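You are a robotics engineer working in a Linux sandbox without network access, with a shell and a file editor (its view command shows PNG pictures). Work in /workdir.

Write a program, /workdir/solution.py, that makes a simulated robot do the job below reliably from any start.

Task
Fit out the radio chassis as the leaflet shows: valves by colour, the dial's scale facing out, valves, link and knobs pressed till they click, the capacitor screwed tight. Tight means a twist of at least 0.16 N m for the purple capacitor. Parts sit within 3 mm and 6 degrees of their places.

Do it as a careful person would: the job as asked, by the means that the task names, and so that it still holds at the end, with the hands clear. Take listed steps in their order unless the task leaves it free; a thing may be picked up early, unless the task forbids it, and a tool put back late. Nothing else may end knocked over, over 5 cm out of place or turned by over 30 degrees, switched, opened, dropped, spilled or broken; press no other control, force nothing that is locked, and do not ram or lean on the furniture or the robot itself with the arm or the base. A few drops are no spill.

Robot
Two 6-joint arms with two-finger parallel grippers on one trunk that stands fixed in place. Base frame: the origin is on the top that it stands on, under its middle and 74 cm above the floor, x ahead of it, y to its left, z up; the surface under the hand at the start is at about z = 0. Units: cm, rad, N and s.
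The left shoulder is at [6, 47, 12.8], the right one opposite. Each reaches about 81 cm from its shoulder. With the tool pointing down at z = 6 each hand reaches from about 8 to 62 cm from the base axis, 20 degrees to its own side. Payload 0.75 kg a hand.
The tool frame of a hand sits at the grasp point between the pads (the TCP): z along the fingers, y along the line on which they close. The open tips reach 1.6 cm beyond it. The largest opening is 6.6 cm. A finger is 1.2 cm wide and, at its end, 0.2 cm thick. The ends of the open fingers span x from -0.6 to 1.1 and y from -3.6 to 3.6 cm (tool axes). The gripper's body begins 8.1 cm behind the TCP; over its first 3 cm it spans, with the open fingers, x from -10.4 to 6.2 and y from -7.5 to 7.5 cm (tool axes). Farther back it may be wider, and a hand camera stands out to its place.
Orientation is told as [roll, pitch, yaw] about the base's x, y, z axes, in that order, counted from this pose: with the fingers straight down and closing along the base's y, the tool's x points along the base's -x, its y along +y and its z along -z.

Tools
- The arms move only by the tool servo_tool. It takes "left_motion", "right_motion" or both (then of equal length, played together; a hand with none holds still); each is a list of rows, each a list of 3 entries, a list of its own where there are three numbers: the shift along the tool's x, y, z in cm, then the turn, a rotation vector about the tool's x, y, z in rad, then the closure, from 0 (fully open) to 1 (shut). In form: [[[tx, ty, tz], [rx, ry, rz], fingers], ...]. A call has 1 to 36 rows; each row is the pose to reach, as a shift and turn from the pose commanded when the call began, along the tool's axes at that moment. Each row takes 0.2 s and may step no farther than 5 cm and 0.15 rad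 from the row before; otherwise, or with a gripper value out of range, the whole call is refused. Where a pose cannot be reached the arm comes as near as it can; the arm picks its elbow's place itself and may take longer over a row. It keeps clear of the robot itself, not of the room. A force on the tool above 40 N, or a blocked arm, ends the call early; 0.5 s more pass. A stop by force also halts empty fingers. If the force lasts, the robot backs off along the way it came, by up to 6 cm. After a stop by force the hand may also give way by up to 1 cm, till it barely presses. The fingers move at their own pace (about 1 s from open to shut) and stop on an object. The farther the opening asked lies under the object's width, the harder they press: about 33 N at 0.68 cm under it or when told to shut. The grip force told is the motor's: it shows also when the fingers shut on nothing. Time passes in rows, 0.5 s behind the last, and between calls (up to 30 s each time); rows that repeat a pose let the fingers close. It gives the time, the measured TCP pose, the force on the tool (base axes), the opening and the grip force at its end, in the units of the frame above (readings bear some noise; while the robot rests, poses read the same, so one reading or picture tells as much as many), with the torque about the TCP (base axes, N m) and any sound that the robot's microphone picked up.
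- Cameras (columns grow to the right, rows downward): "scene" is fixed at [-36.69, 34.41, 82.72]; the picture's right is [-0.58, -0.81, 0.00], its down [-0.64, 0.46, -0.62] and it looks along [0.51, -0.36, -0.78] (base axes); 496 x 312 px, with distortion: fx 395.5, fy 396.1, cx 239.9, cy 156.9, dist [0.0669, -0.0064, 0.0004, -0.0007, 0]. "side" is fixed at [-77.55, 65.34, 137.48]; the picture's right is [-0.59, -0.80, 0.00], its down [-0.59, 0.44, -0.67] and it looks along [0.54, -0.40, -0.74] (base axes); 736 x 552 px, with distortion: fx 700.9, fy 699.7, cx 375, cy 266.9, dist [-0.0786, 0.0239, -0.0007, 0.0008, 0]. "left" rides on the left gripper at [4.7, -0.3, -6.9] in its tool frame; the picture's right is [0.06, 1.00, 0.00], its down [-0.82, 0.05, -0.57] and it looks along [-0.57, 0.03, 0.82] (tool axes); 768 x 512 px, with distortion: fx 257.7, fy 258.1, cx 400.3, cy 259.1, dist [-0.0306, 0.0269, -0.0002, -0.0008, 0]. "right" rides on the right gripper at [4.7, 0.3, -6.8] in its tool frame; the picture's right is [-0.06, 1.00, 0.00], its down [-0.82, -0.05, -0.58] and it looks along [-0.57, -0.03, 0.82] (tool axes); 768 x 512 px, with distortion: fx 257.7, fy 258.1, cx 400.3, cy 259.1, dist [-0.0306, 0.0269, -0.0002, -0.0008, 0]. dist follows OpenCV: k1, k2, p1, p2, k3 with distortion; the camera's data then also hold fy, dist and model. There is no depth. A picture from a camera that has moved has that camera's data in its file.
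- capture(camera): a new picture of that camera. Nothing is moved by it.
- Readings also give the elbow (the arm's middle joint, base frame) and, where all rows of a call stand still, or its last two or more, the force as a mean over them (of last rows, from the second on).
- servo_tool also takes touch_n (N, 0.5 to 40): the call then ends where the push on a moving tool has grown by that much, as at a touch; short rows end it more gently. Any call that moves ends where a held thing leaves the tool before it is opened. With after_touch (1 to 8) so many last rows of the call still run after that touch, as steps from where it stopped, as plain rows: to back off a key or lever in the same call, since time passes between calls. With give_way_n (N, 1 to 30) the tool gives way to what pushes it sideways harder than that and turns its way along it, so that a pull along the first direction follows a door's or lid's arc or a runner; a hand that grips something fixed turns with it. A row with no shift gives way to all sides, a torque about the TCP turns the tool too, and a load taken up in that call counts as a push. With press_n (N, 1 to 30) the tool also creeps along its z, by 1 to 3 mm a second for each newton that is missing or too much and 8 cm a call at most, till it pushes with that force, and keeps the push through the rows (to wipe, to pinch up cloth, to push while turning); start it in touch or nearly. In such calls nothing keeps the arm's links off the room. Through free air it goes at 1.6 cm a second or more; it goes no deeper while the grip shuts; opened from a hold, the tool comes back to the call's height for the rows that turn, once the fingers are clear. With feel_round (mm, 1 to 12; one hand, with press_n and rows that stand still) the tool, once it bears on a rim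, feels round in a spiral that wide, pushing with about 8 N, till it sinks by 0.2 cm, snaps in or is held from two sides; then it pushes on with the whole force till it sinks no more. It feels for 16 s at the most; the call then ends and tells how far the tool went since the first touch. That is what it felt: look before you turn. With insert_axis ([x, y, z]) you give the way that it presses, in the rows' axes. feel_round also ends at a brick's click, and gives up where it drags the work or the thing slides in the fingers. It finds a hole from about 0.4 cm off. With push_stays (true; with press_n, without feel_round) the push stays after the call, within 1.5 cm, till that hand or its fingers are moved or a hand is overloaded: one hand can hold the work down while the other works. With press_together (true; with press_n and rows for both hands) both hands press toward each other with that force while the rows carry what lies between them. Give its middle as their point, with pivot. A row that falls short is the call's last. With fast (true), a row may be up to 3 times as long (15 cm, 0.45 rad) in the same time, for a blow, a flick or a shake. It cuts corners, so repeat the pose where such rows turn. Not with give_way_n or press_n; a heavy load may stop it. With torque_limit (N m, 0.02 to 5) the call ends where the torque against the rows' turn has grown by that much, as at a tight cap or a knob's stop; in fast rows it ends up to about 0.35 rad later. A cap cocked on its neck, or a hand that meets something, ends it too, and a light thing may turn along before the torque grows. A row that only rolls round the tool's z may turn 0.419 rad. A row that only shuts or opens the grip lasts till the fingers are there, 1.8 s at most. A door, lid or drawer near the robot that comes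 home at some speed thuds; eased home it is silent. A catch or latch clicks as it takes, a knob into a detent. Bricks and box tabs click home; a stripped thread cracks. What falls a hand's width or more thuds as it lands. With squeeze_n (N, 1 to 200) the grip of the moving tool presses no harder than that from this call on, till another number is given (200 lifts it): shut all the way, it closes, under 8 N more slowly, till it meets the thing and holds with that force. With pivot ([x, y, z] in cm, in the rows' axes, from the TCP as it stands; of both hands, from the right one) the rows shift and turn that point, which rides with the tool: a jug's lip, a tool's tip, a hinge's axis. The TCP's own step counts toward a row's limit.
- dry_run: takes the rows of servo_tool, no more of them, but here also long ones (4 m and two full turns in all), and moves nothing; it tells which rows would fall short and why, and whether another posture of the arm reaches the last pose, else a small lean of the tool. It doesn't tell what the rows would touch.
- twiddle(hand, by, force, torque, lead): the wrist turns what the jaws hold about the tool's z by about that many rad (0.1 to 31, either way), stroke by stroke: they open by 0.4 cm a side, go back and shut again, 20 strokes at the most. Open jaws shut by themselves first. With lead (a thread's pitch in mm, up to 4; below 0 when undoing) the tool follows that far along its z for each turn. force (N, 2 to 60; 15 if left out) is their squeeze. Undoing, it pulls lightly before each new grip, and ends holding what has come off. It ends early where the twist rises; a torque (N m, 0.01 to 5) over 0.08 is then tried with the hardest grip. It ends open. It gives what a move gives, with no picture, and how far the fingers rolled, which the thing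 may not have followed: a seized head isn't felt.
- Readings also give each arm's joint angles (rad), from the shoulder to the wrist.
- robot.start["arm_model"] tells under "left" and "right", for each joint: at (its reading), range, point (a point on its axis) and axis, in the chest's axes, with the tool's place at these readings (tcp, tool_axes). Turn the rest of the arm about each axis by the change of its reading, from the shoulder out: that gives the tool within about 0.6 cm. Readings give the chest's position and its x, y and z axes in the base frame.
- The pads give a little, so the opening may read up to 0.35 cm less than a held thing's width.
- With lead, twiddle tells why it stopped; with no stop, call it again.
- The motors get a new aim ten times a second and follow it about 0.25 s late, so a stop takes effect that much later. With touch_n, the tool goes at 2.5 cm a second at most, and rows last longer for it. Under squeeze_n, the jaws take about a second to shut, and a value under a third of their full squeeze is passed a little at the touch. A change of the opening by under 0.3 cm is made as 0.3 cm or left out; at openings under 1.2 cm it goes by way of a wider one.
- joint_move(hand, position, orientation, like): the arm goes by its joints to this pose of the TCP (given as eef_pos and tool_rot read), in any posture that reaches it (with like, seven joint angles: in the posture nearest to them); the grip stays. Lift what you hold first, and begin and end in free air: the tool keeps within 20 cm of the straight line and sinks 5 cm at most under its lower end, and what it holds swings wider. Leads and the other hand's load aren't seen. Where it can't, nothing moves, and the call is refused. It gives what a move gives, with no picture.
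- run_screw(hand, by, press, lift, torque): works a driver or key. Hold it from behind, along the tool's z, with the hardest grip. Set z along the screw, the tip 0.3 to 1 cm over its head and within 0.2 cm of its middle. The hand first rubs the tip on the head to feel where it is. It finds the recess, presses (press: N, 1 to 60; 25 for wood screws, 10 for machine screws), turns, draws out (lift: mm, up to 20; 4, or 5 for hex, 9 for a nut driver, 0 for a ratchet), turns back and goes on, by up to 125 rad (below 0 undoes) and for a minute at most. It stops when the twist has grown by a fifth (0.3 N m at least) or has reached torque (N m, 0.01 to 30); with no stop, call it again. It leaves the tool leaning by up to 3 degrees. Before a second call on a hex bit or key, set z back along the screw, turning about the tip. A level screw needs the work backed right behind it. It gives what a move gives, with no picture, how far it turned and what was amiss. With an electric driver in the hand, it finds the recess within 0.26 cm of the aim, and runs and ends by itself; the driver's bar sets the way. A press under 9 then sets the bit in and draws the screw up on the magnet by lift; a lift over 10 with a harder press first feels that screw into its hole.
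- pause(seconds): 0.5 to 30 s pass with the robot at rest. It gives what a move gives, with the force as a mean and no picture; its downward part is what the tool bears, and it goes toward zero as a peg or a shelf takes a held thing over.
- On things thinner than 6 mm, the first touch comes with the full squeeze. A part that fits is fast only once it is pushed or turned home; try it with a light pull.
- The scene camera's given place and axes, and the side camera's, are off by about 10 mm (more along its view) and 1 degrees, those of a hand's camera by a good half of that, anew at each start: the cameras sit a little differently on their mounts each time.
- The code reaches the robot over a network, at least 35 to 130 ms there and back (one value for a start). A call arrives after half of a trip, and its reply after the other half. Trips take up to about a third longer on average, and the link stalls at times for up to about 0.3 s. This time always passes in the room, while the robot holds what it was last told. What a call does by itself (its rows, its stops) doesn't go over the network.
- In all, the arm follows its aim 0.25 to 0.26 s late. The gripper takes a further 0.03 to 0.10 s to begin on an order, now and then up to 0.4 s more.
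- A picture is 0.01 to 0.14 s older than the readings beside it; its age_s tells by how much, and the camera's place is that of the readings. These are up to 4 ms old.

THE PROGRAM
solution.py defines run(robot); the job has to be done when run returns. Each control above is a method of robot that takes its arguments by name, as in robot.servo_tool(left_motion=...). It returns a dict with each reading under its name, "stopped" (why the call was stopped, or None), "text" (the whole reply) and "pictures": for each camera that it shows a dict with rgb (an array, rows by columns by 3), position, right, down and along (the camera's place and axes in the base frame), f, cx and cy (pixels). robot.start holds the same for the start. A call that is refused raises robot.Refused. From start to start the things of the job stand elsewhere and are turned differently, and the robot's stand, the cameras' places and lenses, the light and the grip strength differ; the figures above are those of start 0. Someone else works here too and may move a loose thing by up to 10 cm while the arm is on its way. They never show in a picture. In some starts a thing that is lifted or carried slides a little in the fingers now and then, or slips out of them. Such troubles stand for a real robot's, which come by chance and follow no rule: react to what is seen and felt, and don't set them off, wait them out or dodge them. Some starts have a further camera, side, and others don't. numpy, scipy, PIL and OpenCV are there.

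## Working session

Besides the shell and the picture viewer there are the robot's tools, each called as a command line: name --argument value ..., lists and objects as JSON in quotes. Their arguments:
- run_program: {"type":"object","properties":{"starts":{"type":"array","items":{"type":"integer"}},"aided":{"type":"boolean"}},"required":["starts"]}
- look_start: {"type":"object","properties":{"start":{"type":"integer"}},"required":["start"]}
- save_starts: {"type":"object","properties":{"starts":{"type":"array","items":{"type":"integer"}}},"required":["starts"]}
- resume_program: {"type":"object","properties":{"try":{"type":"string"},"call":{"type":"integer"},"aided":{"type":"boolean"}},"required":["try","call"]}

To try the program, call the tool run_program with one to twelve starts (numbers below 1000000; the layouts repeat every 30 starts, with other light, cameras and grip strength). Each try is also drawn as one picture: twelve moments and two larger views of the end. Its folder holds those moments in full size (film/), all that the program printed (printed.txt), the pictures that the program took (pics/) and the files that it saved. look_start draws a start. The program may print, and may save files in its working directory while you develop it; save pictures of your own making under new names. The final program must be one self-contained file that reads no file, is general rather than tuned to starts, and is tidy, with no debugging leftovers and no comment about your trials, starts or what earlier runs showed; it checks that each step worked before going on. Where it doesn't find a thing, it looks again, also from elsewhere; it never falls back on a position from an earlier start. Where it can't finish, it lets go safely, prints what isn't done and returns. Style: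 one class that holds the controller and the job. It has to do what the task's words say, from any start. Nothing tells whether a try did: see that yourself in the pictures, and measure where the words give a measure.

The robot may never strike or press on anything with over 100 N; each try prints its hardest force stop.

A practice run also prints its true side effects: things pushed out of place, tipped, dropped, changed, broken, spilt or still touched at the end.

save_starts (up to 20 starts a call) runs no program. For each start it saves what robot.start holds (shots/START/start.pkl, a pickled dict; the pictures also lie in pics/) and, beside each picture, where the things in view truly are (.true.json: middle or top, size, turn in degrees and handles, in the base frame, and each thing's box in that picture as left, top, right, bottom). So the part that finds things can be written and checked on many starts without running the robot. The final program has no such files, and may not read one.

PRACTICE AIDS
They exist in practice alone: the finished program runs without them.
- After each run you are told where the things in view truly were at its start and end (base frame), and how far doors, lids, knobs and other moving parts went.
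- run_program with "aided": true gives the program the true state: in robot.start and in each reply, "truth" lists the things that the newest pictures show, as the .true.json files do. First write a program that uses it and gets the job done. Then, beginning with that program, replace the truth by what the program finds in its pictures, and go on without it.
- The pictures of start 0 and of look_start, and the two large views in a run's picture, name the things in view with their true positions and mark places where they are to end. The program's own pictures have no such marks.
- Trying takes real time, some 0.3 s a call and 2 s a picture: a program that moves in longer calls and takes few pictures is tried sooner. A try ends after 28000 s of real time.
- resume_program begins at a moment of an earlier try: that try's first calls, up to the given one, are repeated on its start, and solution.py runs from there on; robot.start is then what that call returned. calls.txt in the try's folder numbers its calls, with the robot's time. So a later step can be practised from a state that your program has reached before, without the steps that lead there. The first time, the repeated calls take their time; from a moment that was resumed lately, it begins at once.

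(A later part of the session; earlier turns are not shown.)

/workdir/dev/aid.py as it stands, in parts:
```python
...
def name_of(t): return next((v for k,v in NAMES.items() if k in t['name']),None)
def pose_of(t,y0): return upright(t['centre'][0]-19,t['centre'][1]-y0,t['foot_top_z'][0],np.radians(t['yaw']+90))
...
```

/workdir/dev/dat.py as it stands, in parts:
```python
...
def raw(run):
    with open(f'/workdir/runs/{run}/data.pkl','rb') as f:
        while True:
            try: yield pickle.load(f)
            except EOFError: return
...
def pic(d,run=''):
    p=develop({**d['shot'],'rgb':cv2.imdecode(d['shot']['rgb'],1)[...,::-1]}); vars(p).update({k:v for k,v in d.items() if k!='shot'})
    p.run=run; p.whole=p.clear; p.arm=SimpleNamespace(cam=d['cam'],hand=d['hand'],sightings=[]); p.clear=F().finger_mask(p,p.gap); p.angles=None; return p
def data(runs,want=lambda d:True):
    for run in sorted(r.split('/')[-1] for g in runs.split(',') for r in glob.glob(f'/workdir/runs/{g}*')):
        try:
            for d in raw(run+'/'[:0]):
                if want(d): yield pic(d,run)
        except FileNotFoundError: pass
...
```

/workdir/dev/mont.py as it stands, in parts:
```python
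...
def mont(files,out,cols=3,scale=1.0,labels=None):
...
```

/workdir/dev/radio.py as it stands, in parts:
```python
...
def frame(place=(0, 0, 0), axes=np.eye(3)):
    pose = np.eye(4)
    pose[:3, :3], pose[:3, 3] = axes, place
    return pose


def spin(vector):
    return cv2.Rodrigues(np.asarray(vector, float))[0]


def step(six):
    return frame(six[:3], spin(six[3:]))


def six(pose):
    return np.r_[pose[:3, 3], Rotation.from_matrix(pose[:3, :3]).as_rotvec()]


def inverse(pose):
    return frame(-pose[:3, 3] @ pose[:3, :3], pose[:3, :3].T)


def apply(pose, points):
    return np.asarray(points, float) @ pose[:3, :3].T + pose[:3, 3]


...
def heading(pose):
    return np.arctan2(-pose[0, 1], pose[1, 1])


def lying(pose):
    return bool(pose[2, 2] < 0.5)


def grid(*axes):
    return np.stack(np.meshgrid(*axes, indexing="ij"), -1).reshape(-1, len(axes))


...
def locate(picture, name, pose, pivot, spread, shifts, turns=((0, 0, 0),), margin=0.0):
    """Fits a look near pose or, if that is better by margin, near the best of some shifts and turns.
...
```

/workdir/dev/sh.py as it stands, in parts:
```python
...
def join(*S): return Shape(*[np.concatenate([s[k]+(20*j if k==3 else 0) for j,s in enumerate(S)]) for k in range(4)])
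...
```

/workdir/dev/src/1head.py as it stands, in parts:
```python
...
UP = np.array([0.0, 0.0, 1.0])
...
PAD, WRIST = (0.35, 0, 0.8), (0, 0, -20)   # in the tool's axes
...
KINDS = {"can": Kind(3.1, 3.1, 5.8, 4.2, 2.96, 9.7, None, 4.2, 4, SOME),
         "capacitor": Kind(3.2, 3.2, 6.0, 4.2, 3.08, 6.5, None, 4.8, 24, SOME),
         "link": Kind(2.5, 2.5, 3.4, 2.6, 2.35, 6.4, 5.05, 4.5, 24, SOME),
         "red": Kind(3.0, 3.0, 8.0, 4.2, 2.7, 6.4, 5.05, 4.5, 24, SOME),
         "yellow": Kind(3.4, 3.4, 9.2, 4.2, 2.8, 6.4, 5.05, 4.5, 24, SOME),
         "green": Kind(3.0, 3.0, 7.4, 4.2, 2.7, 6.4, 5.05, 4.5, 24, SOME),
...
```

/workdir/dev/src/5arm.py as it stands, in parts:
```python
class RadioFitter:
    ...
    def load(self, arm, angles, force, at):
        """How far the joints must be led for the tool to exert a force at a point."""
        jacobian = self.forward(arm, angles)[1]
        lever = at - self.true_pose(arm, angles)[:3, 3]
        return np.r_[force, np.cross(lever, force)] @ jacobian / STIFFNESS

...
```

```bash
cd /workdir/dev; python - <<'EOF'
from radio import *
r=np.random.default_rng(0); local=np.eye(4); T=step([3,4,12,.3,2.,.5]); cam=step([4,0,-7,.1,.5,1.5])
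for k in range(26):
    guess=local@T@cam; pivot=guess@inverse(cam)
    pose=pivot@step(r.normal(size=6)*1e-3)@inverse(pivot)@guess
    local=pose@inverse(guess)@local
    if k%3==1: print(k+1,abs(local[:3,:3]@local[:3,:3].T-np.eye(3)).max())
EOF
cat dat.py; cat mont.py | head -30; ls ../runs/026_start127/pics | grep png | tail -75 | tr '\n' ' '; cat ../runs/026_start127/pics/$(ls ../runs/026_start127/pics | grep json | tail -1)
```

```text
2 1.2212453270876722e-14
5 1.5292211941186906e-12
8 1.913346148185724e-10
11 2.3904068058300254e-08
14 2.984887201518127e-06
17 0.00037310400239287667
20 0.045500712227013684
23 0.9849287438869888
26 8.563345060087812e+18
import sys,glob,pickle; sys.path.insert(0,'/workdir/dev')
from radio import *; import radio; from aid import name_of,pose_of,yaw_of,wrap; from mont import mont
np.set_printoptions(suppress=True,precision=2,linewidth=200)
def raw(run):
    with open(f'/workdir/runs/{run}/data.pkl','rb') as f:
        while True:
            try: yield pickle.load(f)
            except EOFError: return
class F(RadioFitter):
    def __init__(s): pass
    def camera(s,arm): return arm.cam
def pic(d,run=''):
    p=develop({**d['shot'],'rgb':cv2.imdecode(d['shot']['rgb'],1)[...,::-1]}); vars(p).update({k:v for k,v in d.items() if k!='shot'})
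    p.run=run; p.whole=p.clear; p.arm=SimpleNamespace(cam=d['cam'],hand=d['hand'],sightings=[]); p.clear=F().finger_mask(p,p.gap); p.angles=None; return p
def data(runs,want=lambda d:True):
    for run in sorted(r.split('/')[-1] for g in runs.split(',') for r in glob.glob(f'/workdir/runs/{g}*')):
        try:
            for d in raw(run+'/'[:0]):
                if want(d): yield pic(d,run)
        except FileNotFoundError: pass
def show(p,X,half=70,k=2.5,rows=None,pose=None,gam=.8,text=None,col=(0,255,0)):
    u=pixels(p,apply(inverse(p.pose),X)); M=np.array([[-k,0,k*(half+u[0])],[0,-k,k*(half+u[1])]])
    o=cv2.warpAffine(p.rgb,M,(int(2*half*k),)*2,flags=cv2.INTER_CUBIC); o=np.ascontiguousarray((255*(np.clip(o,0,255)/255)**gam).astype(np.uint8)[...,::-1])
    if rows is not None:
        for q in pixels(p,apply(inverse(p.pose)@(np.eye(4) if pose is None else pose),rows[:,:3])):
            x,y=(M@[*q,1]).round().astype(int)
            if 0<=x<o.shape[1]-1 and 0<=y<o.shape[0]-1: o[y:y+(1+(k>1.6)),x:x+(1+(k>1.6))]=col
    if text: cv2.putText(o,text,(3,13),0,0.45,(0,255,255),1)
    return o
import sys,cv2,numpy as np
def mont(files,out,cols=3,scale=1.0,labels=None):
    ims=[cv2.imread(f) if isinstance(f,str) else f for f in files]
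    h=max(i.shape[0] for i in ims); w=max(i.shape[1] for i in ims)
    rows=(len(ims)+cols-1)//cols
    M=np.zeros((rows*h,cols*w,3),np.uint8)
    for k,i in enumerate(ims):
        r,c=divmod(k,cols); M[r*h:r*h+i.shape[0],c*w:c*w+i.shape[1]]=i
        if labels: cv2.putText(M,str(labels[k]),(c*w+4,r*h+18),0,0.6,(0,255,255),2)
    if scale!=1: M=cv2.resize(M,None,fx=scale,fy=scale,interpolation=cv2.INTER_AREA if scale<1 else cv2.INTER_CUBIC)
    cv2.imwrite(out,M)
if __name__=='__main__':
    mont(sys.argv[4:],sys.argv[1],int(sys.argv[2]),float(sys.argv[3]),labels=[f.split('/')[-1][:-4] if 'shots' not in f else f.split('/')[1] for f in sys.argv[4:]])
584_left.png 589_right.png 590_left.png 595_right.png 596_left.png 606_right.png 607_left.png 611_right.png 612_left.png 616_left.png 639_right.png 643_right.png 645_right.png 647_right.png 649_right.png 672_right.png 675_right.png 679_right.png 681_right.png 686_right.png 691_right.png 694_right.png 707_right.png 712_right.png 716_right.png 720_right.png 723_right.png 727_right.png 731_right.png 736_right.png 744_right.png 750_right.png 757_right.png 762_right.png 769_right.png 774_right.png 778_right.png 783_right.png 791_right.png 794_right.png 807_right.png 813_right.png 816_right.png 820_right.png 822_right.png 827_right.png 832_right.png 840_right.png 845_right.png 853_right.png 858_right.png 865_right.png 870_right.png 878_right.png 883_right.png 888_right.png 893_right.png 901_right.png 906_right.png 914_right.png 917_right.png 922_right.png 935_right.png 937_right.png 941_right.png 943_right.png 948_right.png 953_right.png 958_right.png 965_right.png 970_right.png 977_right.png 982_right.png 987_right.png 992_right.png {"position": [8.44, -17.13, 14.35], "right": [-0.6862, 0.7274, -0.0081], "down": [0.4871, 0.4677,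 0.7375], "along": [0.5402, 0.5022, -0.6752], "f": 257.7, "cx": 400.3, "cy": 259.1, "fy": 258.1, "dist": [-0.0306, 0.0269, -0.0002, -0.0008, 0], "model": "radial", "age_s": 0.045}
```

```bash
cd /workdir/runs/026_start127/pics; python /workdir/dev/mont.py /workdir/v/k127.png 4 0.5 $(for n in 707 712 723 736 757 774 791 807 827 853 878 893 901 935 965 992; do echo ${n}_right.png; done)
```

```text
(no output)
```

View /workdir/v/k127.png

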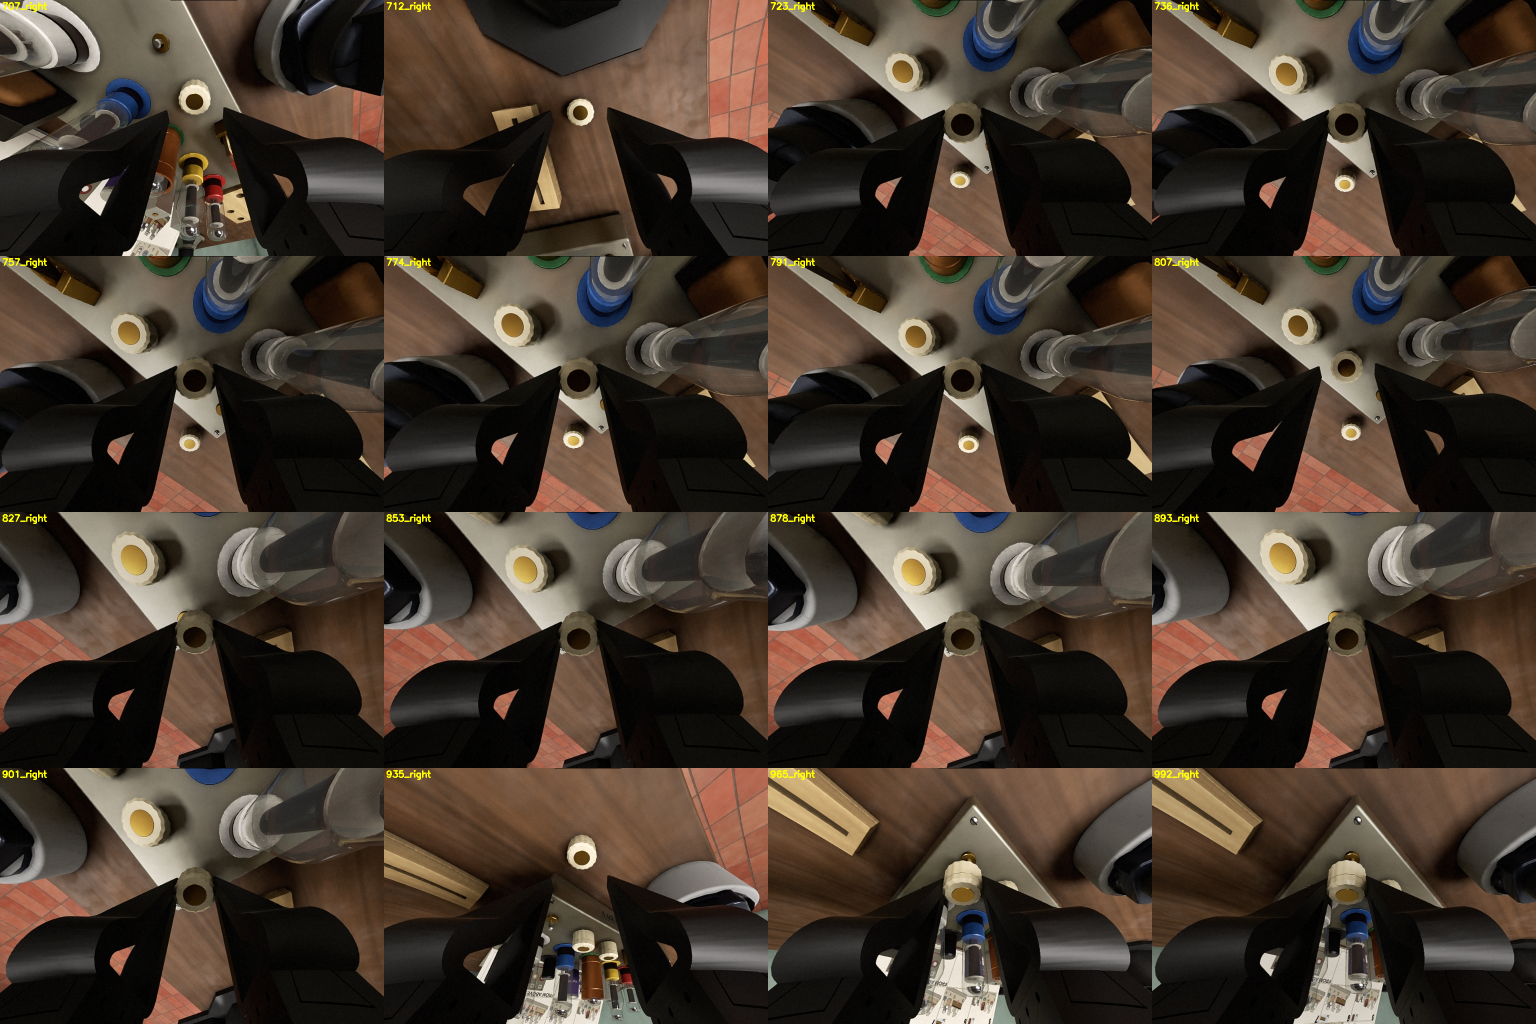

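```bash
cd /workdir/runs/026_start127/film; python - <<'EOF'
import cv2,glob,numpy as np,sys
sys.path.insert(0,'/workdir/dev'); from mont import mont
F=sorted(glob.glob('*.png')); I=[cv2.imread(f) for f in F]; print(I[0].shape)
h,w=I[0].shape[:2]
c=[cv2.resize(i[int(h*.3):int(h*.85),int(w*.28):int(w*.68)],None,fx=2,fy=2,interpolation=cv2.INTER_CUBIC) for i in I]
ref=c[7]
out=[]
for k in (8,9,10,11):
    g=cv2.cvtColor(c[k],6); r=cv2.cvtColor(ref,6); out.append(np.dstack([r,r,g]))
mont(out,'/workdir/v/d127.png',2,1.0,[F[k] for k in (8,9,10,11)])
EOF
```

```text
(400, 640, 3)
```

View /workdir/v/d127.png

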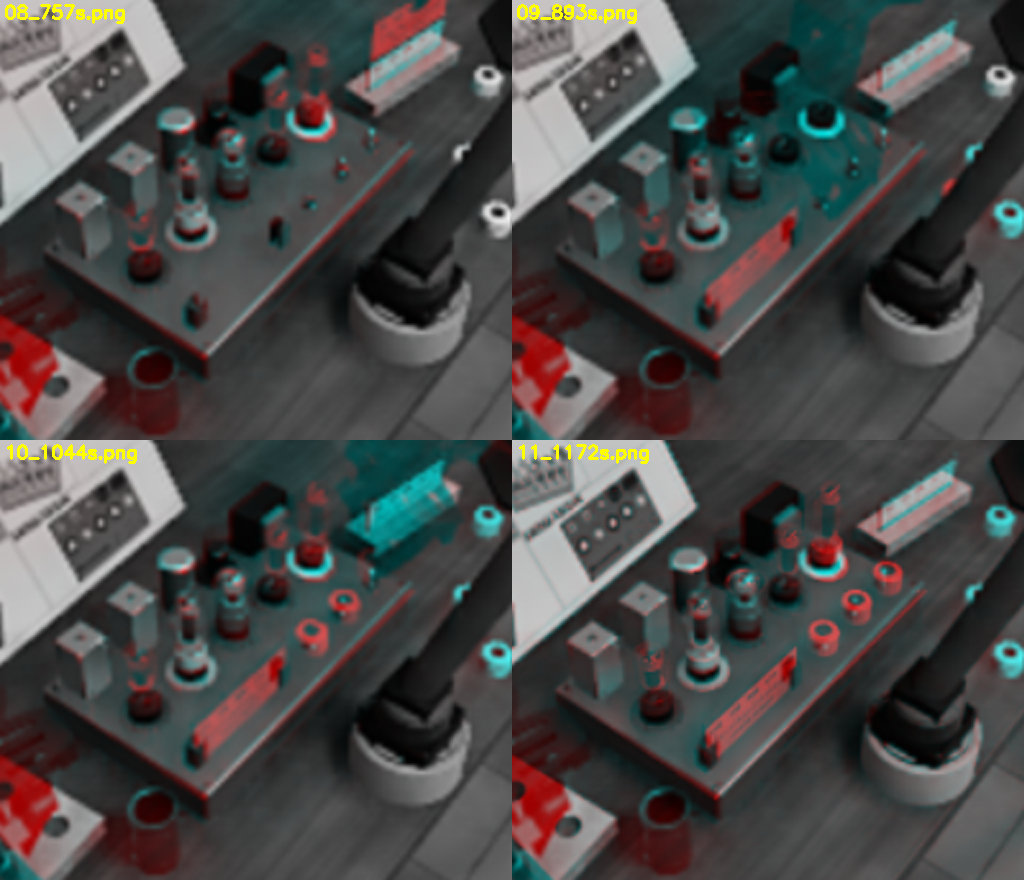

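```bash
cd /workdir/runs/026_start127/; awk '$2>540 && $2<760 {printf "%s:%s:%s ", $1,$2,substr($4,1,1)}' calls.txt; echo; cd pics; python - <<'EOF'
import glob,json
for f in sorted(glob.glob('*_left.json')):
    n=int(f[:3])
    if 380<n<570: print(n,json.load(open(f))['position'],end='; ')
EOF
sed -n '157,176p' /workdir/runs/027_start127/say.txt | cut -c1-200
```

```text
341:540.5:s 342:545.7:s 343:545.8:c 344:549.7:s 345:550.5:s 346:550.6:c 347:551.9:s 348:553.5:s 349:554.9:s 350:554.9:c 351:560.4:s 352:560.4:c 353:561.3:s 354:562.2:s 355:563.0:s 356:563.7:s 357:563.8:c 358:564.7:s 359:565.4:s 360:566.2:s 361:567.6:s 362:568.8:s 363:569.8:s 364:570.7:s 365:571.7:s 366:572.7:s 367:573.6:s 368:574.9:s 369:576.9:s 370:576.9:c 371:577.4:d 372:577.5:d 373:578.5:s 374:582.9:s 375:583.0:c 376:587.6:s 377:588.4:s 378:588.5:c 379:589.4:s 380:590.2:s 381:591.5:s 382:593.1:s 383:594.8:s 384:594.9:c 385:601.0:s 386:601.0:c 387:601.9:s 388:602.6:s 389:603.4:s 390:604.2:s 391:604.2:c 392:605.1:s 393:606.3:s 394:607.5:s 395:608.4:s 396:609.4:s 397:610.4:s 398:611.5:s 399:612.4:s 400:613.4:s 401:614.4:s 402:616.0:s 403:616.0:c 404:617.1:s 405:617.9:s 406:618.6:s 407:619.9:s 408:620.0:c 409:621.0:s 410:622.0:s 411:623.2:s 412:624.2:s 413:624.3:c 414:625.4:s 415:626.8:s 416:627.8:s 417:628.8:s 418:628.8:c 419:630.1:s 420:631.1:s 421:632.1:s 422:633.4:s 423:634.6:s 424:635.8:s 425:636.9:s 426:637.9:s 427:638.9:s 428:639.8:s 429:640.8:s 430:641.8:s 431:643.2:s 432:645.6:s 433:645.7:c 434:646.4:d 435:646.5:d 436:647.6:s 437:652.4:s 438:652.5:c 439:656.4:s 440:657.2:s 441:658.0:s 442:658.8:s 443:659.5:s 444:659.6:c 445:660.4:s 446:661.2:s 447:662.4:s 448:664.0:s 449:665.3:s 450:665.4:c 451:670.5:s 452:670.5:c 453:671.4:s 454:672.2:s 455:673.0:s 456:673.8:s 457:673.8:c 458:674.7:s 459:675.7:s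 460:676.4:s 461:677.2:s 462:677.3:c 463:678.1:s 464:678.9:s 465:679.7:s 466:680.5:s 467:680.5:c 468:681.5:s 469:682.3:s 470:683.1:s 471:684.0:s 472:685.2:s 473:686.3:s 474:687.3:s 475:688.3:s 476:689.3:s 477:690.2:s 478:691.2:s 479:692.4:s 480:694.6:s 481:694.6:c 482:695.5:d 483:695.6:d 484:696.8:s 485:701.0:s 486:701.0:c 487:704.1:s 488:704.8:s 489:704.9:c 490:705.8:s 491:707.1:s 492:708.7:s 493:709.9:s 494:710.0:c 495:714.1:s 496:714.2:c 497:715.1:s 498:715.8:s 499:716.6:s 500:717.4:s 501:717.4:c 502:718.3:s 503:719.7:s 504:721.1:s 505:722.5:s 506:723.9:s 507:725.2:s 508:726.6:s 509:728.0:s 510:729.4:s 511:730.4:s 512:731.5:s 513:733.1:s 514:733.2:c 515:740.6:s 516:740.7:d 517:740.8:d 518:742.2:s 519:747.2:s 520:747.3:c 521:750.8:s 522:751.5:s 523:751.6:c 524:753.1:s 525:754.6:s 526:755.8:s 527:755.9:c 528:757.1:s 
382 [13.08, 31.33, 19.54]; 386 [13.51, 31.51, 12.76]; 390 [13.5, 31.24, 19.67]; 392 [18.5, 17.12, 18.72]; 397 [18.78, 17.17, 18.05]; 410 [18.63, 17.32, 22.65]; 416 [18.54, 35.94, 18.39]; 419 [18.76, 36.0, 9.56]; 425 [18.86, 35.63, 18.41]; 427 [15.32, -5.74, 16.25]; 432 [15.53, -5.9, 15.25]; 445 [14.88, -5.66, 13.83]; 450 [15.02, -5.75, 13.54]; 455 [15.0, -5.76, 13.62]; 460 [14.89, -5.74, 13.78]; 475 [15.12, -5.55, 22.67]; 481 [19.59, 29.1, 18.95]; 487 [19.54, 29.27, 11.24]; 493 [19.59, 29.09, 19.06]; 495 [17.3, 0.24, 17.54]; 500 [17.04, 0.28, 17.21]; 505 [16.99, 0.24, 17.14]; 510 [17.08, 0.39, 16.9]; 525 [16.93, 0.43, 21.8]; 530 [8.87, 24.97, 17.25]; 533 [9.21, 25.14, 12.17]; 538 [9.07, 24.93, 17.43]; 540 [21.31, 4.15, 25.42]; 545 [20.94, 4.57, 24.69]; 559 [21.05, 4.8, 21.22]; STEP 7 white call 386
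PLAN white left lean 0.46 yaw -45/-60 cost 3.4 from [ 5.44 31.16  0.9 ] call 388 t 591 cpu 0.4/54
   look 391 1.2 0.35 shift [ 0.17 -0.06 -0.16] true-est [-0.21  0.    0.16] tilt 0
   look 393 0.45 0.33 shift [ 0.06 -0.03  0.03] true-est [-0.27  0.03  0.13] tilt 0
   held 397 free 0.31 shift [ 0.14 -0.04  0.08] lean [-0.3 -0.   0.1] true-est [-0.39 -0.01 -0.02] tilt 0 gap 2.67
   refer True shift [-0.06 -0.1   0.04] rot [-0.17 -0.06  0.15]
   held 399 over 0.28 shift [ 0.01 -0.02 -0.03] lean [-0.5 -0.2  0.2] true-est [-0.11  0.29  0.41] tilt 1 gap 2.67
   refer True shift [0.01 0.07 0.05] rot [-0.32  0.17 -0.31]
   held 401 over 0.30 shift [ 0.01  0.04 -0.04] lean [-0.6  0.1  0.3] true-est [-0.09  0.2   0.36] tilt 1 gap 2.67
      sink True to 5.05 off [ 0.05 -0.  ] z 5.01
      press 8 [ 0.07 -0.04  0.47] [1.7, -5.5, 11.7]
      press 13 [0.13 0.   0.02] [0.2, -1.9, 13.9]
      press 17 [ 0.09  0.04 -0.13] [-0.5, -0.1, 18.7]
   HEARD 411 snap
      press 21 [ 0.12  0.04 -0.41] [1.4, -6.8, 29.6]
      press 4 [ 0.11  0.03 -0.4 ] [0.7, -3.3, 10.6]
   seat True [ 0.11  0.03 -0.4 ] force [0.7, -3.3, 10.6]
   refer True shift [ 0.03 -0.02  0.04] rot [-0.05  0.05  0.04]
   HOME white True 0.29 [0. 0. 0.] true-est [-0.1  0.2 -0.1] tilt 3
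STEP 8 blue call 415
```

```bash
cd /workdir/dev; cat > hs.py <<'EOF'
from dat import *
import os
D=[]
for f in sorted(glob.glob('/workdir/runs/*/data.pkl')):
    run=f.split('/')[-2]
    if run[:3]<'015': continue
    taken=None; last=None
    for d in raw(run):
        if d['tag'] in('held','over') and d.get('name')!='dial':
            if last not in('held','over'): taken=d['held']; seq=(run,d['n'])
            if taken is None: continue
            c=[t for t in d['truth'] if name_of(t)==d['name']]
            if c:
                t=min(c,key=lambda t:np.linalg.norm((pose_of(t,d['y0'])-d['guess'])[:3,3]))
                d.update(run=run,taken=taken,seq=seq,true=t); D.append(d)
        if d['tag']!='watch': last=d['tag']
pickle.dump(D,open('/tmp/held.pkl','wb')); print(len(D),len({d['seq'] for d in D})); print(D[0]['true'])
seen={}
for d in D:
    here=d['pose']@inverse(d['cam']); T=here@d['taken']; k=KINDS[d['name']]
    if lying(T): continue
    t=d['true']; mid=np.array(t['centre'])-(19,d['y0'],0); off=mid-apply(T,k.height/2*UP)
    if np.linalg.norm(off)>0.8 or t['tilt']>8+np.degrees(np.arccos(min(T[2,2],1))): seen.setdefault((d['seq'],d['name']),[]).append(f"{d['n']}:{off.round(1)}t{t['tilt']}")
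for k,v in seen.items(): print(k,len(v),' '.join(v[:4]))
EOF
python hs.py
```

```text
2743 808
{'name': 'square coil can', 'centre': [26.9, -25.3, 7.8], 'size': [3.1, 3.1, 5.8], 'yaw': -101.0, 'tilt': 0, 'foot_top_z': [4.8, 10.7]}
(('015_start13', 155), 'capacitor') 1 155:[-2.3  4.1 -5.7]t72
(('015_start19', 156), 'capacitor') 4 156:[ 0.   0.  -1.1]t0 158:[-0.  -0.2 -1. ]t0 163:[-0.  -0.1 -1. ]t0 168:[-0.1 -0.1 -0.9]t0
(('016_start44', 538), 'knob') 12 557:[0.2 0.1 0.5]t22 562:[0.2 0.1 0.5]t21 577:[0.2 0.1 0.5]t22 580:[0.2 0.1 0.5]t21
(('018_start19', 121), 'can') 1 133:[ 0.  -0.1 -0.8]t1
(('024_start10', 123), 'capacitor') 1 123:[ 0.2  0.  -1. ]t1
(('024_start11', 110), 'capacitor') 1 110:[-0.  -0.1 -1.2]t1
(('025_start0', 654), 'shield') 2 656:[ 0.   0.2 -0.4]t178 661:[-0.1  0.1 -0.3]t179
(('025_start0', 684), 'shield') 3 684:[-0.   0.1 -0. ]t179 686:[0.  0.  0.1]t179 690:[-0.   0.   0.1]t179
(('025_start1', 729), 'shield') 2 733:[-0.  -0.2  0.2]t179 736:[-0.1 -0.2  0.2]t171
(('025_start1', 757), 'shield') 3 757:[-0.1 -0.2 -0. ]t180 759:[-0.  -0.   0.2]t180 761:[ 0.1 -0.1  0.1]t180
(('025_start10', 182), 'can') 2 184:[-0.  -0.  -0.9]t0 194:[-0.1  0.2 -0.9]t0
(('025_start2', 851), 'knob') 7 871:[ 0.1 -0.  -0.1]t9 879:[ 0.1  0.  -0.1]t9 884:[ 0.  -0.  -0.2]t9 896:[ 0.   0.  -0.1]t9
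(('025_start5', 660), 'shield') 2 662:[-0.1 -0.1  0.3]t178 667:[-0.1 -0.1  0.3]t178
(('025_start5', 686), 'shield') 3 686:[ 0.   0.1 -0.2]t180 688:[ 0.  -0.1  0. ]t180 693:[-0.1 -0.   0. ]t180
(('025_start9', 332), 'can') 4 334:[-0.1  0.1 -1. ]t3 337:[-0.1  0.2 -0.9]t3 342:[-0.   0.1 -0.9]t1 347:[-0.   0.1 -0.9]t1
(('025_start9', 414), 'capacitor') 3 414:[-0.   0.  -1.5]t1 416:[-0.  -0.  -1.4]t1 421:[-0.  -0.1 -1.4]t1
(('025_start9', 708), 'shield') 2 710:[-1.8 -0.   0.2]t3 713:[-1.7 -0.1  0.2]t4
(('027_start113', 592), 'green') 21 595:[ 0.1  0.1 -1.6]t1 600:[ 0.1 -0.  -2.8]t3 605:[ 0.  -0.  -2.9]t2 610:[ 0.   0.  -2.9]t2
(('027_start113', 774), 'green') 24 774:[ 0.6  0.3 -0. ]t17 777:[-0.  -0.8 -0. ]t17 782:[ 0.  -0.7  0.3]t35 796:[-0.  -0.7  0.3]t35
```

```bash
cd /workdir/dev; cat > hs2.py <<'EOF'
from dat import *
from multiprocessing import Pool
cv2.setNumThreads(1)
D=pickle.load(open('/tmp/held.pkl','rb'))
def ortho(T): return step(six(T))
def f(i):
    d=D[i]; p=pic(d); name=d['name']; k=KINDS[name]; here=ortho(p.pose@inverse(d['cam'])); T=here@d['taken']
    if lying(T) or d['true']['tilt']>60: return None
    mid=np.array(d['true']['centre'])-(19,d['y0'],0)
    pivot=frame(apply(here,PAD),spin((0,0,heading(here)))); spread=[0.1,0.07,0.1,0.008,0.015,0.01 if k.turns<=4 else 1e-5]
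    out={}
    deep=k.height-k.hold+0.3
    S=grid(np.arange(-0.16,0.17,0.08),[0],np.arange(-deep,0.21,0.06))
    for key,(sh,tu) in dict(near=(np.zeros((1,3)),[(0,0,0)]),slide=(S,[(0,0,0)]),tilt=(S,grid([0],np.arange(-0.4,0.41,0.08),[0]))).items():
        if key=='tilt' and out['slide'][0]>0.33: out[key]=out['slide']; continue
        q,r=locate(p,name,T,pivot,spread,sh,tu,margin=-9)
        out[key]=(r,(q-T)[2,3],np.degrees(np.arccos(min(q[2,2],1))),np.linalg.norm(mid-apply(q,k.height/2*UP)))
    return dict(i=i,name=name,run=d['run'],n=d['n'],tag=d['tag'],ttilt=d['true']['tilt'],dz=(mid-apply(T,k.height/2*UP))[2],**out)
if __name__=='__main__':
    with Pool(2) as P: R=[r for r in P.map(f,range(len(D)),20) if r]
    pickle.dump(R,open('/tmp/held_r.pkl','wb'))
EOF
time OMP_NUM_THREADS=1 OPENBLAS_NUM_THREADS=1 python hs2.py; cat > hs3.py <<'EOF'
import pickle,numpy as np,collections
np.set_printoptions(suppress=True,precision=2,linewidth=200)
R=pickle.load(open('/tmp/held_r.pkl','rb'))
for name in dict.fromkeys(r['name'] for r in R):
    Q=[r for r in R if r['name']==name and r['near'][3]<0.6 and r['ttilt']<6]
    print(name,len(Q),'near pct',np.percentile([r['near'][0] for r in Q],[0,1,5,25,50]),
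      'false slide',sorted([(round(r['slide'][0],2),round(r['near'][0],2)) for r in Q if r['slide'][3]>0.7 and r['slide'][0]>r['near'][0]])[-4:],
      'false tilt',sorted([(round(r['tilt'][0],2),round(r['near'][0],2)) for r in Q if (r['tilt'][3]>0.7 or r['tilt'][2]>10) and r['tilt'][0]>r['near'][0]+.03])[-4:])
print()
for r in R:
    if r['near'][3]>0.75 or r['ttilt']>8: print(r['run'],r['n'],r['name'],'true',round(r['dz'],1),r['ttilt'],*(np.array(r[k]) for k in('near','slide','tilt')))
EOF
python hs3.py | sed 's/np.float[0-9]*//g' | cut -c1-260
```

```text
can 514 near pct [0.09 0.13 0.34 0.48 0.53] false slide [] false tilt []
capacitor 194 near pct [0.24 0.28 0.34 0.43 0.48] false slide [] false tilt []
link 182 near pct [0.01 0.03 0.14 0.25 0.31] false slide [((0.17), (0.08)), ((0.18), (0.05)), ((0.19), (0.01)), ((0.21), (0.03))] false tilt [((0.35), (0.28)), ((0.35), (0.31)), ((0.35), (0.32)), ((0.4), (0.29))]
white 146 near pct [0.09 0.1  0.18 0.27 0.38] false slide [((0.23), (0.2)), ((0.37), (0.36))] false tilt [((0.23), (0.11))]
blue 150 near pct [0.16 0.18 0.22 0.41 0.46] false slide [] false tilt []
green 149 near pct [0.06 0.11 0.15 0.43 0.47] false slide [((0.28), (0.13)), ((0.3), (0.11))] false tilt []
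yellow 138 near pct [0.11 0.15 0.27 0.38 0.45] false slide [((0.25), (0.15)), ((0.28), (0.19)), ((0.29), (0.17)), ((0.3), (0.14))] false tilt [((0.27), (0.15)), ((0.28), (0.14)), ((0.3), (0.17)), ((0.32), (0.19))]
red 142 near pct [0.13 0.13 0.23 0.44 0.46] false slide [((0.24), (0.14)), ((0.27), (0.13))] false tilt [((0.28), (0.14)), ((0.33), (0.13)), ((0.35), (0.14))]
shield 155 near pct [0.16 0.17 0.21 0.31 0.38] false slide [((0.35), (0.16))] false tilt [((0.35), (0.16)), ((0.46), (0.21))]
knob 574 near pct [-0.06  0.01  0.07  0.34  0.42] false slide [((0.02), (-0.06)), ((0.09), (0.01))] false tilt [((0.37), (0.24)), ((0.38), (0.22)), ((0.38), (0.26)), ((0.39), (0.25))]

015_start19 156 capacitor true -1.1 0 [0.25 0.05 0.74 1.12] [ 0.58 -0.91  0.16  0.25] [ 0.58 -0.91  0.16  0.25]
015_start19 158 capacitor true -1.0 0 [0.17 0.01 0.31 1.02] [ 0.52 -0.86  0.79  0.15] [ 0.52 -0.86  0.79  0.15]
015_start19 163 capacitor true -1.0 0 [ 0.15 -0.    0.22  0.97] [ 0.51 -0.91  0.18  0.06] [ 0.51 -0.91  0.18  0.06]
015_start19 168 capacitor true -0.9 0 [0.22 0.   0.41 0.94] [ 0.49 -0.89  0.16  0.06] [ 0.49 -0.89  0.16  0.06]
016_start44 557 knob true 0.5 22 [ 0.1  -0.03  0.83  0.54] [0.17 0.21 0.82 0.38] [ 0.38  0.36 23.5   0.2 ]
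016_start44 562 knob true 0.5 21 [ 0.09 -0.01  0.49  0.57] [0.2  0.18 0.55 0.49] [ 0.39  0.35 22.73  0.25]
016_start44 577 knob true 0.5 22 [ 0.07 -0.02  1.    0.6 ] [0.18 0.16 0.93 0.52] [ 0.36  0.37 23.66  0.27]
016_start44 580 knob true 0.5 21 [ 0.08 -0.01  0.17  0.55] [0.22 0.19 0.11 0.45] [ 0.37  0.36 22.91  0.22]
016_start44 595 knob true 0.6 17 [0.05 0.   0.48 0.61] [0.28 0.2  0.52 0.55] [ 0.34  0.3  18.25  0.34]
016_start44 600 knob true 0.6 16 [ 0.04 -0.01  0.67  0.62] [0.26 0.21 0.72 0.55] [ 0.36  0.35 17.76  0.29]
016_start44 615 knob true 0.5 15 [0.05 0.03 0.29 0.56] [0.25 0.17 0.62 0.52] [ 0.35  0.35 17.78  0.27]
016_start44 618 knob true 0.6 15 [0.05 0.03 0.4  0.65] [0.24 0.18 0.45 0.58] [ 0.35  0.35 18.08  0.37]
016_start44 629 knob true 0.6 14 [0.05 0.05 0.57 0.58] [0.26 0.17 0.63 0.57] [ 0.29  0.36 17.83  0.33]
016_start44 634 knob true 0.6 14 [0.05 0.04 0.52 0.62] [0.25 0.18 0.65 0.59] [ 0.3   0.36 17.84  0.35]
016_start44 648 knob true 0.7 11 [0.11 0.01 0.81 0.75] [ 0.23 -0.01  0.58  0.82] [ 0.31  0.3  12.91  0.45]
016_start44 653 knob true 0.7 11 [0.23 0.03 1.16 0.74] [0.26 0.01 0.98 0.79] [ 0.33  0.29 12.8   0.44]
018_start19 123 can true -0.8 2 [0.18 0.07 0.64 0.86] [ 0.56 -0.74  0.73  0.05] [ 0.56 -0.74  0.73  0.05]
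018_start19 128 can true -0.8 1 [0.2  0.04 0.73 0.81] [ 0.55 -0.83  0.64  0.09] [ 0.55 -0.83  0.64  0.09]
018_start19 133 can true -0.8 1 [0.21 0.06 0.51 0.87] [ 0.59 -0.75  1.1   0.1 ] [ 0.59 -0.75  1.1   0.1 ]
020_start67 264 link true 0.0 9 [0.23 0.04 9.55 0.07] [ 0.22 -0.02  9.53  0.15] [0.25 0.11 0.37 0.1 ]
020_start67 270 link true 0.1 9 [0.27 0.03 8.02 0.13] [0.28 0.04 8.03 0.11] [ 0.31  0.06 17.09  0.15]
020_start67 273 link true 0.1 10 [ 0.25 -0.    9.05  0.14] [0.25 0.01 9.05 0.13] [ 0.27  0.08 18.23  0.11]
020_start67 277 link true 0.1 13 [0.25 0.02 9.08 0.14] [ 0.27 -0.05  9.08  0.23] [ 0.25  0.14 22.74  0.14]
020_start67 282 link true 0.1 12 [0.29 0.03 8.72 0.13] [0.31 0.01 8.65 0.17] [ 0.31  0.21 22.25  0.07]
020_start67 287 link true 0.1 13 [0.23 0.01 9.38 0.15] [ 0.25 -0.16  9.38  0.4 ] [ 0.27  0.36 27.62  0.11]
020_start67 294 link true 0.1 12 [0.32 0.01 7.98 0.12] [ 0.32 -0.04  8.01  0.18] [ 0.32  0.04 17.06  0.14]
020_start67 299 link true 0.1 12 [0.28 0.02 8.81 0.14] [ 0.26 -0.13  8.77  0.37] [ 0.31  0.14 22.45  0.1 ]
020_start67 303 link true 0.1 12 [0.26 0.   8.93 0.19] [ 0.24 -0.09  8.9   0.32] [ 0.26  0.12 22.63  0.15]
020_start67 311 link true 0.1 13 [0.28 0.01 8.27 0.14] [ 0.27 -0.14  8.3   0.35] [ 0.32 -0.01  3.73  0.17]
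020_start67 316 link true 0.1 14 [0.32 0.01 8.67 0.09] [0.31 0.04 8.7  0.05] [ 0.3   0.14 22.34  0.05]
024_start10 123 capacitor true -1.0 1 [ 0.18 -0.03  0.72  0.94] [ 0.41 -1.12  0.27  0.25] [ 0.41 -1.12  0.27  0.25]
024_start11 110 capacitor true -1.2 1 [ 0.24 -0.04  0.73  1.21] [ 0.47 -1.19  1.11  0.08] [ 0.47 -1.19  1.11  0.08]
025_start10 184 can true -0.9 0 [0.21 0.07 0.38 0.93] [ 0.56 -0.66  0.44  0.2 ] [ 0.56 -0.66  0.44  0.2 ]
025_start10 189 can true -0.8 0 [0.2  0.05 1.1  0.84] [ 0.57 -0.69  0.6   0.11] [ 0.57 -0.69  0.6   0.11]
025_start10 194 can true -0.9 0 [0.22 0.04 1.22 0.93] [ 0.58 -0.66  0.43  0.24] [ 0.58 -0.66  0.43  0.24]
025_start2 871 knob true -0.1 9 [0.25 0.01 0.32 0.18] [0.32 0.07 0.51 0.27] [0.5  0.07 9.1  0.2 ]
025_start2 879 knob true -0.1 9 [ 0.25 -0.    0.51  0.12] [0.31 0.05 0.81 0.15] [0.49 0.13 8.7  0.21]
025_start2 884 knob true -0.2 9 [ 0.24 -0.    0.39  0.17] [0.32 0.04 0.68 0.25] [0.5  0.13 8.8  0.29]
025_start2 896 knob true -0.1 9 [0.25 0.01 0.08 0.12] [0.36 0.06 0.28 0.22] [0.36 0.06 0.28 0.22]
025_start2 907 knob true -0.1 9 [0.23 0.01 0.2  0.16] [0.31 0.06 0.4  0.19] [0.49 0.14 9.05 0.24]
025_start2 915 knob true -0.1 9 [0.23 0.   0.56 0.15] [0.3  0.05 0.88 0.22] [0.47 0.13 8.61 0.23]
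025_start2 918 knob true -0.1 9 [0.24 0.01 0.21 0.14] [0.32 0.09 0.21 0.25] [0.49 0.14 8.95 0.22]
025_start9 334 can true -1.0 3 [0.15 0.02 0.09 1.  ] [ 0.4  -1.02  0.68  0.1 ] [ 0.4  -1.02  0.68  0.1 ]
025_start9 337 can true -0.9 3 [0.15 0.02 1.21 0.97] [ 0.41 -1.06  0.39  0.15] [ 0.41 -1.06  0.39  0.15]
025_start9 342 can true -0.9 1 [0.15 0.03 2.05 0.96] [ 0.42 -1.02  0.95  0.12] [ 0.42 -1.02  0.95  0.12]
025_start9 347 can true -0.9 1 [0.11 0.01 2.78 0.92] [ 0.42 -1.05  1.45  0.14] [ 0.42 -1.05  1.45  0.14]
025_start9 414 capacitor true -1.5 1 [ 0.28 -0.04  0.53  1.46] [ 0.57 -1.39  0.67  0.11] [ 0.57 -1.39  0.67  0.11]
025_start9 416 capacitor true -1.4 1 [ 0.21 -0.06  0.14  1.39] [ 0.47 -1.44  0.63  0.04] [ 0.47 -1.44  0.63  0.04]
025_start9 421 capacitor true -1.4 1 [ 0.23 -0.04  0.72  1.38] [ 0.49 -1.32  0.39  0.11] [ 0.49 -1.32  0.39  0.11]
025_start9 710 shield true 0.2 3 [-0.03  0.01  0.28  1.72] [ 0.02 -2.04  0.42  2.85] [ 0.08  0.42 23.16  2.1 ]
025_start9 713 shield true 0.2 4 [-0.02  0.03  0.26  1.79] [ 0.01 -1.99  0.45  2.76] [ 0.08  0.22 23.2   2.27]
027_start113 313 link true 0.1 18 [ 0.2   0.05 17.52  0.05] [ 0.2   0.04 17.6   0.06] [ 0.17  0.32 31.25  0.15]
027_start113 350 link true 0.2 23 [ 0.24  0.09 27.18  0.17] [ 0.25  0.18 27.24  0.09] [ 0.29 -0.04 13.46  0.14]
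027_start113 361 link true 0.2 16 [ 0.18  0.08 26.75  0.21] [ 0.25  0.17 26.67  0.19] [ 0.34  0.04 17.46  0.15]
027_start113 366 link true 0.2 17 [ 0.11 -0.02 27.29  0.25] [ 0.2   0.14 27.34  0.31] [ 0.29 -0.03  9.04  0.11]
027_start113 373 link true 0.3 9 [ 0.12  0.02 26.92  0.35] [ 0.27  0.22 26.88  0.3 ] [ 0.21 -0.15 44.98  0.95]
027_start113 376 link true 0.3 9 [ 0.06  0.   27.43  0.31] [ 0.23  0.2  27.39  0.32] [ 0.23 -1.38  4.52  1.48]
027_start113 378 link true 0.3 9 [ 0.15  0.09 27.6   0.32] [ 0.25  0.22 27.46  0.26] [ 0.36  0.08 18.24  0.2 ]
027_start113 595 green true -1.6 1 [ 0.12 -0.02  0.86  1.56] [ 0.44 -1.45  0.61  0.16] [ 0.44 -1.45  0.61  0.16]
027_start113 600 green true -2.8 3 [ 0.08 -0.04  1.36  2.8 ] [ 0.44 -2.89  2.21  0.06] [ 0.44 -2.89  2.21  0.06]
027_start113 605 green true -2.9 2 [ 0.1  -0.06  1.3   2.82] [ 0.44 -2.93  1.46  0.07] [ 0.44 -2.93  1.46  0.07]
027_start113 610 green true -2.9 2 [0.09 0.02 1.27 2.92] [ 0.45 -2.83  1.26  0.1 ] [ 0.45 -2.83  1.26  0.1 ]
027_start113 615 green true -2.8 2 [ 0.08 -0.03  1.12  2.82] [ 0.41 -2.83  1.18  0.05] [ 0.41 -2.83  1.18  0.05]
027_start113 622 green true -2.9 2 [0.08 0.02 0.67 2.92] [ 0.31 -3.1   2.41  0.36] [ 0.44 -3.06  2.49  0.17]
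027_start113 627 green true -2.9 1 [0.06 0.03 2.8  2.96] [ 0.39 -2.91  2.32  0.14] [ 0.39 -2.91  2.32  0.14]
027_start113 632 green true -2.9 1 [0.05 0.04 0.96 2.95] [ 0.36 -2.89  1.88  0.18] [ 0.36 -2.89  1.88  0.18]
027_start113 637 green true -2.9 1 [0.05 0.04 2.1  2.96] [ 0.41 -2.9   2.12  0.19] [ 0.41 -2.9   2.12  0.19]
027_start113 642 green true -2.9 2 [ 0.11 -0.03  1.31  2.86] [ 0.4  -2.8   2.1   0.15] [ 0.4  -2.8   2.1   0.15]
027_start113 649 green true -2.9 4 [0.1  0.03 3.47 2.9 ] [ 0.34 -2.68  2.09  0.23] [ 0.34 -2.68  2.09  0.23]
027_start113 654 green true -2.9 3 [ 0.08 -0.02  1.54  2.86] [ 0.33 -3.12  2.59  0.4 ] [ 0.41 -3.06  2.72  0.2 ]
027_start113 659 green true -2.9 3 [0.1  0.03 2.29 2.94] [ 0.37 -2.71  2.74  0.22] [ 0.37 -2.71  2.74  0.22]
027_start113 661 green true -2.9 3 [ 0.08 -0.02  3.5   2.87] [ 0.3  -2.8   3.85  0.1 ] [ 0.32 -2.94  0.75  0.13]
027_start113 668 green true -2.9 8 [ 0.07 -0.06  5.69  2.9 ] [ 0.21 -3.4   6.18  0.64] [ 0.35 -3.51  7.92  0.67]
027_start113 673 green true -2.9 2 [ 0.08 -0.01  4.11  2.93] [ 0.36 -2.68  4.36  0.27] [ 0.36 -2.68  4.36  0.27]
027_start113 676 green true -3.0 2 [ 0.08 -0.03  4.78  2.95] [ 0.36 -2.68  4.94  0.31] [ 0.36 -2.68  4.94  0.31]
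027_start113 681 green true -3.0 4 [ 0.13 -0.03  5.42  2.95] [ 0.29 -2.76  5.    0.35] [ 0.37 -3.29  4.52  0.33]
027_start113 686 green true -3.1 3 [ 0.05 -0.06  5.16  3.03] [ 0.29 -2.84  5.33  0.33] [ 0.38 -3.41  4.71  0.34]
027_start113 689 green true -3.5 6 [0.06 0.   6.63 3.5 ] [ 0.12 -2.89  7.16  0.9 ] [ 0.18 -3.11  2.88  0.63]
027_start113 698 green true -3.1 8 [ 0.07 -0.01  6.2   3.16] [ 0.19 -2.67  5.63  0.76] [ 0.3  -3.18  2.87  0.5 ]
027_start113 774 green true -0.0 17 [ 0.16 -0.03  0.33  0.75] [ 0.17 -0.05  0.36  0.73] [ 0.27 -0.07  4.95  0.47]
027_start113 777 green true -0.0 17 [ 0.15 -0.    0.13  0.82] [ 0.22 -0.36  1.01  0.77] [ 0.3  -0.04  5.17  0.6 ]
027_start113 782 green true 0.3 35 [ 0.07 -0.04 18.24  0.79] [ 0.05 -3.46 17.82  3.88] [ 0.11 -2.15 40.59  3.27]
027_start113 796 green true 0.3 35 [ 0.09  0.01 18.05  0.76] [ 0.06 -3.38 17.94  3.77] [ 0.14 -1.83 40.94  2.98]
027_start113 801 green true 0.3 36 [ 0.11 -0.05 18.35  0.77] [ 0.16 -0.16 18.22  0.75] [ 0.13 -2.19 40.26  3.24]
027_start113 813 green true 0.7 50 [ 0.07 -0.   17.16  1.01] [ 0.21 -0.33 16.88  1.34] [ 0.15 -2.28 35.01  3.53]
027_start113 818 green true 0.7 52 [-0.01  0.02 17.84  1.04] [ 0.06 -3.38 18.59  4.2 ] [ 0.12 -3.01 27.69  4.05]
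027_start113 823 green true 0.7 51 [-0.01  0.03 18.1   0.95] [ 0.17 -1.55 17.84  2.29] [ 0.09 -3.11 27.44  4.08]
027_start113 830 green true 0.7 51 [ 0.01  0.04 17.    1.03] [ 0.11 -2.04 17.35  2.89] [ 0.1  -2.88 26.64  3.93]
027_start113 833 green true 0.4 28 [0.03 0.1  5.2  0.97] [ 0.13 -0.23  5.17  1.25] [ 0.21 -1.08 14.2   1.94]
027_start113 838 green true 0.5 37 [ 0.1  -0.01  3.79  1.04] [ 0.19 -0.36  2.66  1.39] [ 0.21 -0.66 18.78  1.85]
027_start113 846 green true 0.5 37 [0.05 0.01 3.02 1.02] [ 0.2  -0.32  2.97  1.36] [ 0.23 -0.65 19.1   1.83]
027_start113 851 green true 0.6 37 [0.02 0.03 3.19 1.02] [ 0.21 -1.42  4.45  2.22] [ 0.28  0.11 13.01  0.96]
027_start113 856 green true 0.5 37 [0.06 0.02 2.96 1.03] [ 0.18 -1.96  4.49  2.69] [ 0.19 -0.21 12.83  1.12]
027_start113 860 green true 0.5 32 [ 0.03 -0.06  1.22  1.05] [ 0.19 -0.9   1.71  1.72] [ 0.23  0.31 17.28  0.69]
027_start113 867 green true 0.4 33 [ 0.05 -0.03  1.47  1.05] [ 0.11 -2.17  1.39  2.82] [ 0.27 -1.22  7.67  1.94]
027_start113 870 green true 0.4 34 [ 0.05 -0.08  0.55  1.04] [ 0.14 -1.87  0.89  2.55] [ 0.22 -1.81  4.3   2.45]
027_start113 872 green true 0.6 44 [0.05 0.02 9.2  0.91] [ 0.11 -2.4   8.6   3.07] [ 0.22  0.37 18.37  0.97]
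027_start113 876 green true 0.7 57 [ 0.13 -0.08 22.89  0.99] [ 0.17 -0.14 22.73  1.22] [ 0.18 -1.1  27.64  2.09]
real	1m46.924s
user	3m26.634s
sys	0m1.596s
```

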